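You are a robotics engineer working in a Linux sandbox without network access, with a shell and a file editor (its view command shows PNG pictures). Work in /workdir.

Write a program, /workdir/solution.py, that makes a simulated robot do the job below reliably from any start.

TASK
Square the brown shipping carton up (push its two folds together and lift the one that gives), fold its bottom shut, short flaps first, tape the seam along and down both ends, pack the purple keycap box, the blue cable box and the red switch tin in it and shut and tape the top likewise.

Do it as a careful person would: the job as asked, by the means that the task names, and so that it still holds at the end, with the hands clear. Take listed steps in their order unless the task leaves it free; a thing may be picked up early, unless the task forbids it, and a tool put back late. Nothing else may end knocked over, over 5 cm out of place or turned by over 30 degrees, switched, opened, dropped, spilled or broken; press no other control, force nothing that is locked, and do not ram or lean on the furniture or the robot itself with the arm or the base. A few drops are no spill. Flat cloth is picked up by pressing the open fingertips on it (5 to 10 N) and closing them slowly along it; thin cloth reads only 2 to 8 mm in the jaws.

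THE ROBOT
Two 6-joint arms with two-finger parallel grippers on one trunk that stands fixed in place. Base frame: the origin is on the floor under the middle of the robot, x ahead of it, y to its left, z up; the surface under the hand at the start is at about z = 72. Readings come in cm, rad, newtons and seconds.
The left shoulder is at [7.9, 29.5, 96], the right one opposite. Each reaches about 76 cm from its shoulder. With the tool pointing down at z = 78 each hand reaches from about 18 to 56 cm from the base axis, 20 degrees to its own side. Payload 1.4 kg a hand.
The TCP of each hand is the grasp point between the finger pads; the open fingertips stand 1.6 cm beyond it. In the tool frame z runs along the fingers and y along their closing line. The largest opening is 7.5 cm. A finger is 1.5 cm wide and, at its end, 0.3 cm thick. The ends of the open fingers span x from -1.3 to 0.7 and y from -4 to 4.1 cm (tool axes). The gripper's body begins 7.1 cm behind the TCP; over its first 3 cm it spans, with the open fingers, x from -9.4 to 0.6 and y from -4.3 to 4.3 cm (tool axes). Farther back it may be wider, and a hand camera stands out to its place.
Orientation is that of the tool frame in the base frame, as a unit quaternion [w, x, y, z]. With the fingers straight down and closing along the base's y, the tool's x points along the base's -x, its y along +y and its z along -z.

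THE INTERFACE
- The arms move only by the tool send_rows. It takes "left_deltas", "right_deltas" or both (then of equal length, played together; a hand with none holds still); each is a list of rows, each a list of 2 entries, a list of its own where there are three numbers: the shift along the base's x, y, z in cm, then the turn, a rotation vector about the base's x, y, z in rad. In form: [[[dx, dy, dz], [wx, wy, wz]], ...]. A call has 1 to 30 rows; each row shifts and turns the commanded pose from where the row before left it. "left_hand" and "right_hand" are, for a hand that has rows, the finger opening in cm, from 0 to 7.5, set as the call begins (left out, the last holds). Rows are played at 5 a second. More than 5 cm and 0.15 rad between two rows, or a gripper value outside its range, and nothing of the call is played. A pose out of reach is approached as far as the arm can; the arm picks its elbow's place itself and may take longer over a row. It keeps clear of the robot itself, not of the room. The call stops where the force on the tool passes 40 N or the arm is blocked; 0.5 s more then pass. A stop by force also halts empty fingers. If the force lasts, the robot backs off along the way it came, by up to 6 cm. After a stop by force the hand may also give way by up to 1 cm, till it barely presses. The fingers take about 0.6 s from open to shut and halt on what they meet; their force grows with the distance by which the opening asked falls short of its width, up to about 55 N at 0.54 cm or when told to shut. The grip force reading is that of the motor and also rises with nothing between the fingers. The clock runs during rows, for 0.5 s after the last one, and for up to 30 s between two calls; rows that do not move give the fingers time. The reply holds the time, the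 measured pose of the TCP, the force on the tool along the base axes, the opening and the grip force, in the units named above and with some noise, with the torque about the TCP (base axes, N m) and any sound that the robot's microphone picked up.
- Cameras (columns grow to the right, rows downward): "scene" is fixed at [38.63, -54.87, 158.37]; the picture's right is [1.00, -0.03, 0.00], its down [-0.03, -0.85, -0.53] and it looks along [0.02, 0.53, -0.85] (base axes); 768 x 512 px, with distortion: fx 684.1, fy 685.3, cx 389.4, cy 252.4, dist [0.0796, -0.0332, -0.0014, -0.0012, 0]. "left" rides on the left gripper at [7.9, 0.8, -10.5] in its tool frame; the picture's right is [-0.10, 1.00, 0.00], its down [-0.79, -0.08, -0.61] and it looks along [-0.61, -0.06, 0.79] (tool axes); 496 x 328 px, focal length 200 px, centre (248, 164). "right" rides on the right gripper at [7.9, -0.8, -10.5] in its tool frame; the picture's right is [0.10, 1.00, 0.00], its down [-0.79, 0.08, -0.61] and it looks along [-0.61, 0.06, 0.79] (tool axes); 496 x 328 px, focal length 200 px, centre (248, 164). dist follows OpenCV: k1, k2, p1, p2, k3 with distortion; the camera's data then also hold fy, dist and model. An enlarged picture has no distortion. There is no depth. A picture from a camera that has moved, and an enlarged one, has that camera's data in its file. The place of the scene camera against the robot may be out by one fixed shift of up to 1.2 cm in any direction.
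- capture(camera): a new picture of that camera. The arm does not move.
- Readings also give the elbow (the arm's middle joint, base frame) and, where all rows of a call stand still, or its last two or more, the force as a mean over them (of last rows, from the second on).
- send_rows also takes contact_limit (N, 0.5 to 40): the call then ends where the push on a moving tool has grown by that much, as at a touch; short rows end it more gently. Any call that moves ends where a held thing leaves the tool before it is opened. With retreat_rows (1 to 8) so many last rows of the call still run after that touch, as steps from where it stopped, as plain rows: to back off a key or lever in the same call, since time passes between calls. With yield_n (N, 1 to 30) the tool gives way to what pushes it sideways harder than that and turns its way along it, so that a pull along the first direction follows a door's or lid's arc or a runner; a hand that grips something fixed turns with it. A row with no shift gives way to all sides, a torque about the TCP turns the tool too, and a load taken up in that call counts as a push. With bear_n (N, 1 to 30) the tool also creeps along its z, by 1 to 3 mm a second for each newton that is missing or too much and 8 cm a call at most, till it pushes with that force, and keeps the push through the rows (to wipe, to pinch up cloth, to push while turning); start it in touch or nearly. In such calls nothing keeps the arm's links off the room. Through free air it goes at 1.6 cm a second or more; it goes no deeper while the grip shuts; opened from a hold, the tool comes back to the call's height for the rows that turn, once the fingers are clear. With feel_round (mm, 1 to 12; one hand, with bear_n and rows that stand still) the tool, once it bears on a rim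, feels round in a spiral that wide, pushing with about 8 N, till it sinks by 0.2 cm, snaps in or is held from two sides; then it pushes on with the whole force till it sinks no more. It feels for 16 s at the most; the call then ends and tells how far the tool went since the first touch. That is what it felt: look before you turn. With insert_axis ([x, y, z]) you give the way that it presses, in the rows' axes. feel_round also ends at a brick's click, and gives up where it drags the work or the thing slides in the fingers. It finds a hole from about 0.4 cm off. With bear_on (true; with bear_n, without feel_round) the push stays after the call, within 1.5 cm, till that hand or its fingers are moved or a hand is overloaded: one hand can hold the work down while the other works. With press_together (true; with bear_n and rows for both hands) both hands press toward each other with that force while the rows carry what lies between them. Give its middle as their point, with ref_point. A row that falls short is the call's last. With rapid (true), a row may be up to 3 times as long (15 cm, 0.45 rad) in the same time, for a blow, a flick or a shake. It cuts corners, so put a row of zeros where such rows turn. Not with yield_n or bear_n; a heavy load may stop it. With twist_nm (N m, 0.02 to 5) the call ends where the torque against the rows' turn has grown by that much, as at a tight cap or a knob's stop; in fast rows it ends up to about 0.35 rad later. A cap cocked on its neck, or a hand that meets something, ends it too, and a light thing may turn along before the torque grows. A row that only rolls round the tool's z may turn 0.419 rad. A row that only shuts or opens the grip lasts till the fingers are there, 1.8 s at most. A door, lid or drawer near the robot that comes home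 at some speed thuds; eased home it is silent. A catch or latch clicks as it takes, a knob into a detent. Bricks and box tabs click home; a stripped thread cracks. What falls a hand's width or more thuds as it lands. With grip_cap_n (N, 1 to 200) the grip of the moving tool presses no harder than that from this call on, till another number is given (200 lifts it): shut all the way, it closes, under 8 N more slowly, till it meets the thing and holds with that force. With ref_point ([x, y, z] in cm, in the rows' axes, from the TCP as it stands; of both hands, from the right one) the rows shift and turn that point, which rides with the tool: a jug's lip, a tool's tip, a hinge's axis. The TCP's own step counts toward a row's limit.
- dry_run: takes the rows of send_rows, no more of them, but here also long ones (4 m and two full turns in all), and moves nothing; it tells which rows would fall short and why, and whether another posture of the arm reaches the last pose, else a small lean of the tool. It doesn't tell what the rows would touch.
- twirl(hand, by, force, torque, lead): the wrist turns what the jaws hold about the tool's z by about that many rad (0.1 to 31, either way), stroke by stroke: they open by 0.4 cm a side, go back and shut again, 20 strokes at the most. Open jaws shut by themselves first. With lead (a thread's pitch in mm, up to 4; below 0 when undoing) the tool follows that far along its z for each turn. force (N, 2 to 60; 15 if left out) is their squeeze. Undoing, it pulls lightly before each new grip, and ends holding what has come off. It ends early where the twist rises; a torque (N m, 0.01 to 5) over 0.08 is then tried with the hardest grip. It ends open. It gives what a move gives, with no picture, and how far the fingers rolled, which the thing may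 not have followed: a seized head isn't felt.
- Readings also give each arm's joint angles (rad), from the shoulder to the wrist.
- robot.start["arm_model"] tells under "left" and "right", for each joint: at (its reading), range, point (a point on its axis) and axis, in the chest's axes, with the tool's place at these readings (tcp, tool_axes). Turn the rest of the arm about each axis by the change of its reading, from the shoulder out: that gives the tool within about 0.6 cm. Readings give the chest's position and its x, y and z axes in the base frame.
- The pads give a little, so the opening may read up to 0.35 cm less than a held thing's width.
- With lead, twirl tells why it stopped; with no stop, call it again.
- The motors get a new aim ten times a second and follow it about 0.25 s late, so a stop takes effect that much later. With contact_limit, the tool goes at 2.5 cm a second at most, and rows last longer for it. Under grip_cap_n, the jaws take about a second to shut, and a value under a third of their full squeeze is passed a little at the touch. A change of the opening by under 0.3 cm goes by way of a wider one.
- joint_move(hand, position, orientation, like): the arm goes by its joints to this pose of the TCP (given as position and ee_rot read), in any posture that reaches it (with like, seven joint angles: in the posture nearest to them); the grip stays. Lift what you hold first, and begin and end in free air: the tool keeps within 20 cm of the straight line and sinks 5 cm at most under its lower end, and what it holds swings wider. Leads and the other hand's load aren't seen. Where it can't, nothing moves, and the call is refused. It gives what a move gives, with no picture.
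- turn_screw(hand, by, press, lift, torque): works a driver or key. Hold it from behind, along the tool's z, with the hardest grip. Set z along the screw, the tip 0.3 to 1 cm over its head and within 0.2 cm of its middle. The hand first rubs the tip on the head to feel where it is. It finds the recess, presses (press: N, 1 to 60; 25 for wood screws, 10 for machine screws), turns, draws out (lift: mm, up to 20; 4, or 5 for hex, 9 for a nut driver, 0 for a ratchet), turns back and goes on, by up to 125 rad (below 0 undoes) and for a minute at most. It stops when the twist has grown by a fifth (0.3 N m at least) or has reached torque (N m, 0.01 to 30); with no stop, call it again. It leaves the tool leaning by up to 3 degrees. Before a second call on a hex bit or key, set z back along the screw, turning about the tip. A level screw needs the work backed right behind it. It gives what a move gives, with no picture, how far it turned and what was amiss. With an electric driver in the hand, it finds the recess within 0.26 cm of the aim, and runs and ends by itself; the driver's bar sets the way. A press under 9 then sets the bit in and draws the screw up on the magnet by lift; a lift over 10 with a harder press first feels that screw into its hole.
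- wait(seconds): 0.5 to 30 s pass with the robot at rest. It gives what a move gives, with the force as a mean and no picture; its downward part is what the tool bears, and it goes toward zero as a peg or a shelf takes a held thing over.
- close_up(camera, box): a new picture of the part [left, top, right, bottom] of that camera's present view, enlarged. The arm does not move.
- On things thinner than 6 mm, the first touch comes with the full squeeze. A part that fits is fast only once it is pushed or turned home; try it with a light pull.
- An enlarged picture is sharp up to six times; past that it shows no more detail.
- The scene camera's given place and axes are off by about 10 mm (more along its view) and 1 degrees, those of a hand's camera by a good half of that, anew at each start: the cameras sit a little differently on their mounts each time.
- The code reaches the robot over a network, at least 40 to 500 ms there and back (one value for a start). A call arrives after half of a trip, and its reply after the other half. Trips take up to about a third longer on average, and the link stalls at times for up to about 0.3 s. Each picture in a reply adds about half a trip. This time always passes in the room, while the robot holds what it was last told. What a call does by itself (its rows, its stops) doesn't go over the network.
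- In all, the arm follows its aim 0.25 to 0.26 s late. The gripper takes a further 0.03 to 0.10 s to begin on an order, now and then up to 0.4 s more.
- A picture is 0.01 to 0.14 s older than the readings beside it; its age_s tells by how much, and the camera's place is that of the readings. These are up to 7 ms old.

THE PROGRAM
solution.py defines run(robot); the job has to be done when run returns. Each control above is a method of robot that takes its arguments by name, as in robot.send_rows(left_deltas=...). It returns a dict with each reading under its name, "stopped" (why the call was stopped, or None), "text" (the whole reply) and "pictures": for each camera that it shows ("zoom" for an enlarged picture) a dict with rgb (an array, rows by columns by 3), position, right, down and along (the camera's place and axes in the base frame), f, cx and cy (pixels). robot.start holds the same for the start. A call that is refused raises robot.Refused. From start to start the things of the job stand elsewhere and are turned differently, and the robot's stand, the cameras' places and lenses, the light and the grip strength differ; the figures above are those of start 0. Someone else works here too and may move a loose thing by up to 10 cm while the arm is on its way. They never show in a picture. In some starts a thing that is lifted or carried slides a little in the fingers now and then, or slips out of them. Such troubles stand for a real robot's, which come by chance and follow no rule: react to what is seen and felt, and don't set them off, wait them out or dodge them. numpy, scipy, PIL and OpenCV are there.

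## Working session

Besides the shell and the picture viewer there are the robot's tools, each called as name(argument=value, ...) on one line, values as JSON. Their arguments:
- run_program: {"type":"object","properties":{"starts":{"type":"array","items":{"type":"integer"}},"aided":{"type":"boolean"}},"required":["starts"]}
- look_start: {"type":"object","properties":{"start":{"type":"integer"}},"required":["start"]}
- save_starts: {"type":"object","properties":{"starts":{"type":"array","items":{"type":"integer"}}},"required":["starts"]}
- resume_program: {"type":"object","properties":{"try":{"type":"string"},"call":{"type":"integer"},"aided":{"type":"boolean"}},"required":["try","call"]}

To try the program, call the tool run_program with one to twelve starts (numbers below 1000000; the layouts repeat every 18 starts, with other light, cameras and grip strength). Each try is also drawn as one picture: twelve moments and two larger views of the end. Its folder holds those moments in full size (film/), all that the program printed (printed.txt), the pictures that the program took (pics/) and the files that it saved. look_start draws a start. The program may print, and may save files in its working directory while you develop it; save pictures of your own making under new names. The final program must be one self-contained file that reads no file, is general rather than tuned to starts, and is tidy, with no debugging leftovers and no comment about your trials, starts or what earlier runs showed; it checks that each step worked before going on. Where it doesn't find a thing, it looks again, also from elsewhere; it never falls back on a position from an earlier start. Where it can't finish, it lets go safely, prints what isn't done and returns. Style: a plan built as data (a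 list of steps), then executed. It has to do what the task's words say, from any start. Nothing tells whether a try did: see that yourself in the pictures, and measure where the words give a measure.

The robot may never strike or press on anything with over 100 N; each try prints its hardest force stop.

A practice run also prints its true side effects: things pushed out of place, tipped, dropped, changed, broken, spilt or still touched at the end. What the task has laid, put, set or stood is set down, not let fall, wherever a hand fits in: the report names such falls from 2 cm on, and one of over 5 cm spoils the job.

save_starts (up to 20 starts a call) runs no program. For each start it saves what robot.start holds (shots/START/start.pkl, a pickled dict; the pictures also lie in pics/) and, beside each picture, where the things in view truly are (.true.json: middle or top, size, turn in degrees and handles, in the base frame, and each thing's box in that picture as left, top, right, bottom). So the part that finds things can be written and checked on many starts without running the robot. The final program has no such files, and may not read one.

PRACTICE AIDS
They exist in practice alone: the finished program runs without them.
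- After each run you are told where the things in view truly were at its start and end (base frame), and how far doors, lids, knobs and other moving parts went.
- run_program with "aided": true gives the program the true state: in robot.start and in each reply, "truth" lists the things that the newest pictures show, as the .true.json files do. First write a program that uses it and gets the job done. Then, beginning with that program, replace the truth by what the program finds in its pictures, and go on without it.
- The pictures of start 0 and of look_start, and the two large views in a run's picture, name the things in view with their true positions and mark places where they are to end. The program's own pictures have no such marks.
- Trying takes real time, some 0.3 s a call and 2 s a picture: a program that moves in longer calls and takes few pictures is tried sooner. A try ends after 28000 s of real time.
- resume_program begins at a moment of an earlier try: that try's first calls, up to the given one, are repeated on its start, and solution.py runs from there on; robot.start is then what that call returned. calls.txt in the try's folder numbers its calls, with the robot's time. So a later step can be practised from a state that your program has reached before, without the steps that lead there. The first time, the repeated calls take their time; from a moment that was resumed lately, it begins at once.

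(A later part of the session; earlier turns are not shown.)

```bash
    def true_pose(self, picture):
        if picture.camera == 'scene':
            eye, R = self.overview.given
            moved = nudged((eye, R), self.scene_error)
            return picture.given[0] + moved[0] - eye, moved[1] @ R.T @ picture.given[1]
        arm = getattr(self.body, picture.camera)
        (read_p, read_R), (p, R) = arm.chain(picture.q)[2], arm.place(picture.q)
        turn = R @ read_R.T
        return nudged((p + turn @ (picture.given[0] - read_p), turn @ picture.given[1]), arm.mount)

    def develop(self, camera, shot):
        picture = Picture(camera, shot)
        if camera != 'scene':
            picture.q = getattr(self.body, camera).read
        picture.pose = self.true_pose(picture)
        picture.balance(self.grey[camera])
        for arm in self.body.arms:
            for i, part in enumerate(arm.parts(arm.read)):
                if arm.name != camera or i != 6:
                    picture.hide(part, .45 if arm.name == camera else 1)
        return picture

    def hand(self, arm):
        return self.develop(arm.name, self.body.call('capture', camera=arm.name)['pictures'][arm.name])

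    def scene(self, at=None, width=60):
        """The scene camera's whole view, or so many cm of it round a point."""
        size = vec(*self.overview.light.shape[::-1])
        middle = half = size / 2
        if at is not None:
            half = half * min(1, self.overview.f * width / norm(at - self.overview.given[0]) / size[0])
            middle = np.clip(self.overview.project(at), half, size - half)
        box = np.rint(np.r_[middle - half, middle + half]).astype(int).tolist()
        return self.develop('scene', self.body.call('close_up', camera='scene', box=box)['pictures']['zoom'])

    def learn_grey(self, pictures, middle):
        """Take each camera's colour cast from the board round a point."""
        points = middle + np.mgrid[-16:17, -30:31, 0:1].reshape(3, -1).T
        for camera in {picture.camera for picture in pictures}:
            own, values = [picture for picture in pictures if picture.camera == camera], []
            for picture in own:
                pixels = picture.project(points)
                warm, green, light, free = (picture.sample(image, pixels) for image in (
                    *cv2.split(picture.chroma), picture.light, picture.free))
                values.append(np.c_[warm, green][(free > .99) & (abs(warm + .05) < .3) & (abs(green + .02) < .1) & (light > 4.2)])
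            if sum(map(len, values)) > 50:
                self.grey[camera] = np.median(np.vstack(values), axis=0)
            for picture in own:
                picture.balance(self.grey[camera])

    def locate(self, shape, guess, spread, pictures, **options):
        """Fit the boxes shape(x) to pictures, allowing for what is left of each camera's error."""
        n = len(guess)
        slack = [(.1, .1, .05) if picture.camera == 'scene' else (.2, .2, .3) for picture in pictures]

        def model(x):
            errors = x[n:].reshape(-1, 3)
            return shape(x[:n]), np.zeros((0, 3)), [nudged(picture.pose, vec(a, b, 0, 0, 0, c))
                                                    for picture, (a, b, c) in zip(pictures, errors)]
        fit = fit_edges(model, np.r_[guess, np.zeros(3 * len(pictures))], np.diag(np.r_[spread, np.ravel(slack)]),
                        pictures, **options)
        return replace(fit, x=fit.x[:n], spread=np.linalg.norm(fit.spread[:n], axis=1))


E
cat > e_job.py <<'E'
# ---------------------------------------------------------------- the job

class Job:
    """What is known of the things, and the steps that work on them."""

    def __init__(self, robot):
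        self.body = Body(robot)
        self.eyes = Eyes(self.body)
        self.left, self.right = self.body.arms
        self.board = self.carton = self.gun = self.gun_home = None
        self.items = {item.name: item for item in (Item('purple keycap box', 'purple', (11.5, 5.2, 3.), -6.2),
                                                   Item('blue cable box', 'blue', (9., 5., 3.6), 6.2),
                                                   Item('red switch tin', 'red', (5.2, 5.2, 4.2), 0.))}

    # ---- getting about

    def obstacles(self, floor=BOARD + 6):
        """The carton, all that lies on the table, and whatever stands behind the board."""
        boxes = [(vec(60, 0, floor - 50), np.eye(3), (100, 200, 50))]
        if self.board is not None:
            axes = rz(self.board[2])
            boxes += [(vec(*self.board[:2], BOARD) + axes @ (52, 0, 0), axes, (20, 24, 28))] + self.carton.boxes()
        return stack(boxes)

    def go(self, arm, goal, gap=None):
        self.body.travel(arm, goal, self.obstacles(), gap)

    def stand_back(self):
        for arm in sorted(self.body.arms, key=lambda arm: -arm.pose[0][2]):
            self.go(arm, arm.away)

    # ---- calibration

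    def viewpoints(self, arm, target, count):
        """Postures that see the target with the wrist in as many different positions as can be."""
        rng, boxes, options = np.random.default_rng(1), self.obstacles(BOARD + 11), []
        for _ in range(4000):
            q = rng.uniform((-1.2, -.2, .7, -.2, -1.2, -1.9), (1.2, 1, 2.3, 1.4, 1.2, 1.9))
            R = arm.place(q)[1]
            pose = target - R @ (Eyes.SIGHT * rng.uniform(27, 36) + Eyes.LENS), R
            if (R @ Eyes.SIGHT)[2] < -.45 and arm.margin(pose) > .12 and len(options) < 150:
                q = arm.joints(pose)
                if self.body.room(arm, q, boxes) > 2:
                    options.append(q)
        chosen, information = [], np.eye(15)

        def gain(q):
            J, R = arm.jacobian(q), arm.place(q)[1]
            rows = np.block([[J[:3] * 1.75, np.eye(3), R, np.zeros((3, 3))], [J[3:], np.zeros((3, 6)), R]])
            return rows.T @ rows * 25
        for _ in range(min(count, len(options))):
            chosen.append(max(options, key=lambda q: np.linalg.slogdet(information + gain(q))[1]))
            information = information + gain(chosen[-1])
        return sorted(chosen, key=lambda q: q[5])

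    def calibrate(self):
        """Find board and flat carton, and from many views of them the errors of joints and cameras."""
        body, eyes = self.body, self.eyes
        rest = {arm: arm.read for arm in body.arms}
        self.stand_back()
        pictures, middle = [eyes.scene()], vec(42, -15, BOARD)
        eyes.learn_grey(pictures, middle)
        card = plan_view(pictures, 'card', middle, 60, BOARD + 1)
        score, x, y, turn = match(card, middle, rectangle(24.8, 36, 3), range(-60, 120, 3))
        if score < .5:
            raise Trouble('no flat carton in sight')
        plan = np.maximum(plan_view(pictures, 'board', middle, 60, BOARD), card)
        board = match(plan, middle, rectangle(44, 76, 5), range(-12, 13, 2))[1:]

        def model(x):
            self.carton = Carton(*(x[:2] + rz(x[2])[:2, 1] * 7.5), x[2])
            self.board, eyes.scene_error = x[3:6], x[6:12] + np.r_[eyes.overview.given[1][2] * x[12], 0, 0, 0]
            for arm, errors in zip(body.arms, x[13:].reshape(2, 15)):
                arm.zero, arm.mount = np.radians(errors[:6]), errors[9:]
                arm.shift = errors[6:9] + Z * x[12] + arm.chain(rest[arm])[2][0] - arm.chain(rest[arm] + arm.zero)[2][0]
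            return self.carton.boxes(), board_rim(*self.board), [eyes.true_pose(picture) for picture in fitted]
        guess = np.r_[x, y, turn, board, np.zeros(37)]
        arm_spread = [.6, .6, .8, 4, 1.7, .7] + [.4] * 3 + [.4, .4, .6, .5, .5, .5]
        spread = np.diag([2, 2, 3, 2.5, 3, 3, .9, .9, 1.3, .8, .8, .8, .3] + arm_spread * 2)
        fitted = pictures
        state = fit_edges(model, guess, spread, fitted)
        model(state.x)
        views = []
        for arm in body.arms:
            for q in self.viewpoints(arm, self.carton.centre, 8):
                self.body.travel(arm, arm.place(q), self.obstacles(BOARD + 9), 7.5)
                views.append(eyes.hand(arm))
            self.go(arm, arm.away)
        eyes.learn_grey(views, vec(*self.board[:2], BOARD))
        for picture in views:
            fitted = [picture]
            fit = fit_edges(model, state.x, state.spread * 1.15, fitted, spans=(36, 8), pitch=1.5)
            if fit.share > .6:
                state, pictures = fit, pictures + [picture]
        fitted = pictures
        fit = fit_edges(model, guess, spread, fitted, spans=(8, 6), start=state.x)
        model(fit.x)
        DEBUG_CAL(self, fit, pictures)
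        if fit.share < .6 or min(sum(p.camera == arm.name for p in pictures) for arm in body.arms) < 4:
            raise Trouble('the cameras do not agree on where the carton lies')
        for arm in body.arms:
            arm.want = arm.place(arm.q)

E
cat > dbg.py <<'E'
import pickle, base64, time, zlib
from PIL import Image
np.set_printoptions(precision=1,suppress=True,linewidth=190)
G=dict(n=0,k=0,T={},fresh=set(),last=None)
def DEBUG_FIT(pics,uv,sup,kinds): G['last']=(pics,uv,sup,kinds)
def overlay():
    pics,uvs,sup,kinds=G['last']; out=[]; k=0
    for pic,uv in zip(pics,uvs):
        im=(pic.rgb*(.65+.35*pic.free[...,None])).astype('uint8')
        for p in np.clip(uv,-99,9999):
            cv2.circle(im,tuple(np.rint(p*4).astype(int).tolist()),int(im.shape[1]/100),((0,255,0) if kinds[k] else (0,255,255)) if sup[k]>.4 else ((255,0,0) if kinds[k] else (255,0,255)),-1,shift=2); k+=1
        out.append(im)
    return out
def keep(name,*ims):
    for im in ims or overlay():
        G['k']+=1; Image.fromarray(getattr(im,'rgb',im)).save('v%03d_%s.jpg'%(G['k'],name),quality=90)
def DEBUG_CAL(job,fit,pics):
    print('cal',len(pics),'%.2f'%fit.share,fit.x[:13],'\n L',fit.x[13:28],'\n R',fit.x[28:]); print(' sd',np.linalg.norm(fit.spread,axis=1)[13:28].round(2)*10); keep('cal',*overlay()[::3])
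_call=Body.call
def call(self,name,**k):
    G['n']+=1; r=_call(self,name,**k); G['r']=r
    if 'truth' in r:
        G['fresh']=set()
        for t in r['truth']:
            n=t['name'].replace('brown shipping carton','c'); G['T'][n]=t; G['fresh'].add(n)
    if name=='send_rows':
        extra=[l for l in r['text'].split('\n') if not l.startswith(('clock','left_','right_','chest','left joints allow','right joints allow','heard: rip'))]
        if extra: print('  [%d]'%G['n'],' | '.join(extra)[:300])
    return r
Body.call=call
def truth():
    T=G['T']; o=[]
    if 'c' not in T or 'c back wall' not in T: return ''
    f=lambda n:'' if n in G['fresh'] else '?'
    g=lambda n:('%d%s'%(T[n]['now'],f(n)) if n in T else '-')
    return 'T%s %s %d t%d w%s b %s t %s'%(f('c')+f('c back wall'),(vec(*T['c']['centre'])+T['c back wall']['centre'])/2,wrap(T['c']['yaw']+90,180),T['c']['tilt'],g('c back wall'),*[' '.join(g('c %s %s flap'%(w,e)) for w in('right','back','left','front')) for e in('bottom','top')])
def say(*a): print('#%d'%G['n'],*a)
def st(arm,tag=''): say(tag,arm.name[0],arm.pose[0],'err',arm.pose[0]-arm.want[0],np.degrees(rotvec(arm.pose[1]@arm.want[1].T)).round(0),'felt',arm.felt(arm.tip),'gap',arm.gap)
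def flat(o): return {k:v for k,v in o.__dict__.items() if k not in('body','eyes','left','right','robot','arms')}
class P(pickle.Pickler):
    def persistent_id(s,o): return o.__name__ if isinstance(o,type) and globals().get(o.__name__) is o else None
class U(pickle.Unpickler):
    def persistent_load(s,n): return globals()[n]
def dump(name,o):
    with open(name,'wb') as f: P(f).dump(o)
def save(job,tag):
    ov=job.eyes.overview; ov.rgb=ov.chroma=ov.free=None; ov.light=np.zeros(ov.light.shape,'uint8')
    dump('state_%s.pkl'%tag,([flat(o) for o in(job,job.eyes,job.body,job.left,job.right)],G['n'],G['T'])); say('SAVED',tag,'%ds'%time.process_time())
def begin(robot):
    if 'BLOB' not in globals(): return Job(robot)
    import io
    ds,G['n'],G['T']=U(io.BytesIO(zlib.decompress(base64.b64decode(BLOB)))).load()
    job,eyes,body,l,r=os_=[c.__new__(c) for c in(Job,Eyes,Body,Arm,Arm)]
    for o,d in zip(os_,ds): o.__dict__.update(d)
    job.body=eyes.body=body; job.eyes=eyes; job.left=body.left=l; job.right=body.right=r; body.arms=(l,r); body.robot=robot
    body.call('wait',seconds=.5); return job
E
cat > mk.sh <<'E'
#!/bin/bash
# mk.sh [-r RUNDIR TAG] test.py   (dev build)
cd /workdir/src
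B=""
if [ "$1" == "-r" ]; then f=$(ls /workdir/runs/$2*/state_$3.pkl); shift 3; B="BLOB='$(python3 -c "import zlib,base64;print(base64.b64encode(zlib.compress(open('$f','rb').read())).decode())")'"; fi
(cat [a-z]_*.py dbg.py; echo "$B"; cat "$@") > ../solution.py
python3 -m py_compile ../solution.py; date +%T
E
chmod +x mk.sh
cat > t1.py <<'E'
def run(robot):
    job=begin(robot); rec={}
    tr=Body.travel
    def travel(s,arm,*a):
        tr(s,arm,*a); rec.setdefault(arm.name,[]).append((arm.slip,arm.inverse(*arm.command)-arm.read,arm.pose[0]-arm.want[0]))
    Body.travel=travel
    job.calibrate(); say(job.carton.centre,job.carton.turn,job.board,truth()); save(job,'cal')
    for h,r in rec.items():
        s,e,m=map(np.array,zip(*r)); print(h,np.array([np.linalg.lstsq(np.c_[s[:,j],np.ones(len(s))],e[:,j],rcond=None)[0] for j in range(6)]).T.ravel()*1000,np.abs(m).mean(0).round(2)*10)
E
./mk.sh t1.py; sed -i 's/v\*.png/v*.[pj][np]g/' ../dev/sheet.py
cat > fake.py <<'E'
import pickle,sys,numpy as np,runpy
from scipy.spatial.transform import Rotation as Ro
class R:
    class Refused(Exception): pass
    def __init__(s,n):
        s.start=pickle.load(open('/workdir/shots/%d/start.pkl'%n,'rb')); s.r={k:v for k,v in s.start.items() if k!='pictures'}; s.r['stopped']=None; s.r['text']='clock'
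    def send_rows(s,**k):
        for h in('left','right'):
            for d,w in k.get(h+'_deltas',[]):
                s.r[h+'_position']=list(np.array(s.r[h+'_position'])+d); s.r[h+'_ee_rot']=list(np.roll((Ro.from_rotvec(w)*Ro.from_quat(np.roll(s.r[h+'_ee_rot'],-1))).as_quat(),1))
            s.r[h+'_finger_gap']=k.get(h+'_hand',s.r[h+'_finger_gap'])
        return dict(s.r)
    def wait(s,**k): return dict(s.r)
    def capture(s,camera): return dict(s.r,pictures=s.start['pictures'])
    def close_up(s,camera,box): return dict(s.r,pictures=dict(zoom=s.start['pictures'][camera]))
runpy.run_path('/workdir/solution.py')['run'](R(int(sys.argv[1])))
E
cd ../tmp; time python3 ../src/fake.py 4 2>&1 | tail -12
```

```text
03:03:50
 R [-1.1  0.1 -0.   0.   0.   0.3 -0.2  0.  -0.2  0.  -0.3  0.2  2.3  0.9  1.7]
 sd [ 6.  6.  8. 40. 17.  7.  4.  4.  4.  4.  4.  6.  5.  5.  5.]
Traceback (most recent call last):
  File "/workdir/tmp/../src/fake.py", line 16, in <module>
    runpy.run_path('/workdir/solution.py')['run'](R(int(sys.argv[1])))
    ~~~~~~~~~~~~~~~~~~~~~~~~~~~~~~~~~~~~~~~~~~~~~^^^^^^^^^^^^^^^^^^^^^
  File "/workdir/solution.py", line 1010, in run
    job.calibrate(); say(job.carton.centre,job.carton.turn,job.board,truth()); save(job,'cal')
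    ~~~~~~~~~~~~~^^
  File "/workdir/solution.py", line 943, in calibrate
    raise Trouble('the cameras do not agree on where the carton lies')
<run_path>.Trouble: the cameras do not agree on where the carton lies
real	0m5.901s
user	0m6.909s
sys	0m0.151s
```

run_program(starts=[5,0], aided=true)

```text
start 5: the program ran to its end; ended at 83 s after 37 calls; force stops 0; side effects: none; picture: runs/043_start5/film.png
truly, at the start (base frame, cm): purple keycap box middle [38.4, 8.3, 74.4], turned 178.0 degrees; brown shipping carton inside top [44.7, -17.2, 80.7], turned -89.0 degrees; blue cable box middle [51.5, 3.7, 74.7], turned 100.0 degrees; red switch tin middle [59.0, 12.2, 75.0], turned -10.0 degrees; brown shipping carton back bottom flap middle [40.6, -32.3, 74.0], turned to 0.0 degrees (shut 90.0, open 0.0); brown shipping carton front bottom flap middle [40.3, -17.3, 73.1], turned to 0.0 degrees (shut 90.0, open 0.0); brown shipping carton left bottom flap middle [40.6, -14.3, 73.7], turned to 0.0 degrees (shut 90.0, open 0.0); brown shipping carton right bottom flap middle [41.0, -35.3, 73.3], turned to -0.0 degrees (shut 90.0, open 0.0); brown shipping carton back wall middle [49.2, -32.1, 74.0], turned to 178.0 degrees (shut 90.0, open 0.0); brown shipping carton left wall middle [48.9, -14.1, 73.7], turned to 2.0 degrees (shut 90.0, open 0.0); brown shipping carton right wall middle [49.3, -35.2, 73.3], turned to 2.0 degrees (shut 90.0, open 0.0); packing board middle [52.1, -24.6, 72.4], turned -89.0 degrees; brown shipping carton back top flap middle [57.8, -32.0, 74.0], turned to 0.0 degrees (shut 90.0, open 0.0); brown shipping carton left top flap middle [57.1, -14.0, 73.7], turned to 0.0 degrees (shut 90.0, open 0.0);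 brown shipping carton front top flap middle [57.5, -17.0, 73.1], turned to 0.0 degrees (shut 90.0, open 0.0); brown shipping carton right top flap middle [57.5, -35.0, 73.3], turned to -0.0 degrees (shut 90.0, open 0.0)
truly, at the end (base frame, cm): brown shipping carton middle [48.9, -17.2, 73.1], turned -89.0 degrees; purple keycap box middle [38.4, 8.3, 74.4], turned 178.0 degrees; brown shipping carton inside top [44.7, -17.2, 80.7], turned -89.0 degrees; blue cable box middle [51.5, 3.7, 74.7], turned 100.0 degrees; red switch tin middle [59.0, 12.2, 75.0], turned -10.0 degrees; folded purple t-shirt middle [44.5, 49.9, 75.1], turned -89.0 degrees; folded purple t-shirt middle [44.2, 50.2, 73.0], turned -91.0 degrees; brown shipping carton right bottom flap middle [41.0, -35.3, 73.3], turned to -0.0 degrees (shut 90.0, open 0.0); brown shipping carton back bottom flap middle [40.6, -32.3, 74.0], turned to 0.0 degrees (shut 90.0, open 0.0); red tape gun middle [51.0, -53.4, 75.8], turned 6.0 degrees
truly, parts that move: brown shipping carton back bottom flap turns from 90 (shut) to 0 (open) degrees: 0 at the start, 0 to 0 on the way, 0 at the end; brown shipping carton front bottom flap turns from 90 (shut) to 0 (open) degrees: 0 at the start, 0 to 0 on the way, 0 at the end; brown shipping carton left bottom flap turns from 90 (shut) to 0 (open) degrees: 0 at the start, 0 to 0 on the way, 0 at the end; brown shipping carton right bottom flap turns from 90 (shut) to 0 (open) degrees: -0 at the start, -0 to -0 on the way, -0 at the end; brown shipping carton back wall turns from 90 (shut) to 0 (open) degrees: 178 at the start, 178 to 178 on the way, 178 at the end; brown shipping carton left wall turns from 90 (shut) to 0 (open) degrees: 2 at the start, 2 to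 2 on the way, 2 at the end; brown shipping carton right wall turns from 90 (shut) to 0 (open) degrees: 2 at the start, 2 to 2 on the way, 2 at the end; brown shipping carton back top flap turns from 90 (shut) to 0 (open) degrees: 0 at the start, 0 to 0 on the way, 0 at the end
cal 17 0.90 [ 49.1 -25.2   1.2  52.2 -25.    1.   -0.7   0.   -0.1  -0.4   0.7  -0.4  -0.3] 
 L [ 0.5 -0.3  0.9  3.8 -1.6  0.7  0.2  0.3 -0.6 -0.2  0.4 -0.3  0.  -0.   0.3] 
 R [ 0.  -0.3  0.4 -6.3 -0.1 -1.  -0.1 -0.2  0.1 -0.   0.5  0.7  0.3  0.2 -0.5]
 sd [3.4 2.9 2.  2.9 0.7 4.1 3.  2.7 2.1 1.  0.7 0.9 0.8 2.5 3.2]
#37 [ 49.1 -25.2  73.5] 1.1797548857606457 [ 52.2 -25.    1. ] T? [ 49.  -24.6  73.5] 1 t0 w178? b 0 0 0? 0? t 0? 0? 0? 0?
#37 SAVED cal 6s
left [ 3.1 24.6 16.  15.8 17.1 15.8 -0.8 -3.3 -1.1 -3.9 -3.1 -3.1] [2.6 2.  4.8]
right [ 4.5 14.5 16.7 16.4 16.3 12.1 -0.4  3.3 -1.4 -1.7  3.3 -2.2] [1.9 2.  2.5]

start 0: the program ran to its end; ended at 108 s after 39 calls; force stops 0; side effects: none; picture: runs/043_start0/film.png
truly, at the start (base frame, cm): brown shipping carton middle [34.6, -6.6, 73.1], turned -4.0 degrees; purple keycap box middle [26.4, 23.6, 74.4], turned -135.0 degrees; brown shipping carton inside top [34.2, -10.8, 80.7], turned -4.0 degrees; blue cable box middle [37.0, 18.3, 74.7], turned -94.0 degrees; red switch tin middle [52.0, 24.0, 75.0], turned 99.0 degrees; brown shipping carton left wall middle [31.6, -6.4, 73.7], turned to 2.0 degrees (shut 90.0, open 0.0); brown shipping carton left bottom flap middle [30.9, -14.6, 73.7], turned to 0.0 degrees (shut 90.0, open 0.0); brown shipping carton left top flap middle [32.2, 1.8, 73.7], turned to 0.0 degrees (shut 90.0, open 0.0); brown shipping carton front bottom flap middle [33.9, -15.2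, 73.1], turned to 0.0 degrees (shut 90.0, open 0.0); packing board middle [36.2, -11.7, 72.4], turned -90.0 degrees; brown shipping carton front top flap middle [35.2, 2.0, 73.1], turned to 0.0 degrees (shut 90.0, open 0.0); brown shipping carton back wall middle [49.5, -7.8, 74.0], turned to 178.0 degrees (shut 90.0, open 0.0); brown shipping carton back bottom flap middle [48.8, -16.4, 74.0], turned to 0.0 degrees (shut 90.0, open 0.0); brown shipping carton back top flap middle [50.2, 0.8, 74.0], turned to 0.0 degrees (shut 90.0, open 0.0); red tape gun middle [34.7, -40.5, 75.8], turned 5.0 degrees; folded purple t-shirt middle [29.5, 59.9, 75.1], turned -89.0 degrees
truly, at the end (base frame, cm): brown shipping carton middle [34.6, -6.6, 73.1], turned -4.0 degrees; purple keycap box middle [26.4, 23.6, 74.4], turned -135.0 degrees; brown shipping carton inside top [34.2, -10.8, 80.7], turned -4.0 degrees; blue cable box middle [37.0, 18.3, 74.7], turned -94.0 degrees; red switch tin middle [52.0, 24.0, 75.0], turned 99.0 degrees; folded purple t-shirt middle [29.5, 59.9, 75.1], turned -89.0 degrees; red tape gun middle [34.7, -40.5, 75.8], turned 5.0 degrees; folded purple t-shirt middle [29.2, 60.2, 73.0], turned -91.0 degrees
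truly, parts that move: brown shipping carton left wall turns from 90 (shut) to 0 (open) degrees: 2 at the start, 2 to 2 on the way, 2 at the end; brown shipping carton left bottom flap turns from 90 (shut) to 0 (open) degrees: 0 at the start, 0 to 0 on the way, 0 at the end; brown shipping carton left top flap turns from 90 (shut) to 0 (open) degrees: 0 at the start, 0 to 0 on the way, 0 at the end; brown shipping carton front bottom flap turns from 90 (shut) to 0 (open) degrees: 0 at the start, 0 to 0 on the way, 0 at the end; brown shipping carton front top flap turns from 90 (shut) to 0 (open) degrees: 0 at the start, 0 to 0 on the way, 0 at the end; brown shipping carton back wall turns from 90 (shut) to 0 (open) degrees: 178 at the start, 178 to 178 on the way, 178 at the end; brown shipping carton back bottom flap turns from 90 (shut) to 0 (open) degrees: 0 at the start, 0 to 0 on the way, 0 at the end; brown shipping carton back top flap turns from 90 (shut) to 0 (open) degrees: 0 at the start, 0 to 0 on the way, 0 at the end
cal 17 0.88 [ 41.7  -7.6  84.9  35.7 -12.2  -0.4   0.3  -0.6   1.   -0.5  -0.4   0.3  -0.2] 
 L [ 0.6  0.4  0.7 -1.  -1.4 -0.9 -0.3 -0.2 -0.2 -0.2 -0.4 -0.2 -0.   0.7 -0. ] 
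 R [-0.9 -0.1  1.7 -2.7 -1.  -0.6  0.2  0.1 -0.2  0.6  0.1  0.3 -0.2  0.3 -0.4]
 sd [3.5 1.7 1.6 2.1 0.5 4.1 2.9 2.7 2.1 1.  0.8 0.5 1.1 2.5 3.2]
#39 [41.7 -7.6 73.5] 84.89167248213421 [ 35.7 -12.2  -0.4] T? [42.  -7.2 73.5] 86 t0 w178? b - 0? 0? 0? t - 0? 0? 0?
#39 SAVED cal 6s
right [ 9.2 19.6 18.5 14.9 11.9 19.  -1.3  1.5  2.1 -5.   1.2 -0.3] [0.9 0.9 1.7]
left [ 2.3 22.1 24.1 18.9 16.  11.3 -1.8  6.9 -7.7 -0.7 -4.  -1. ] [2.1 3.  1.1]
```

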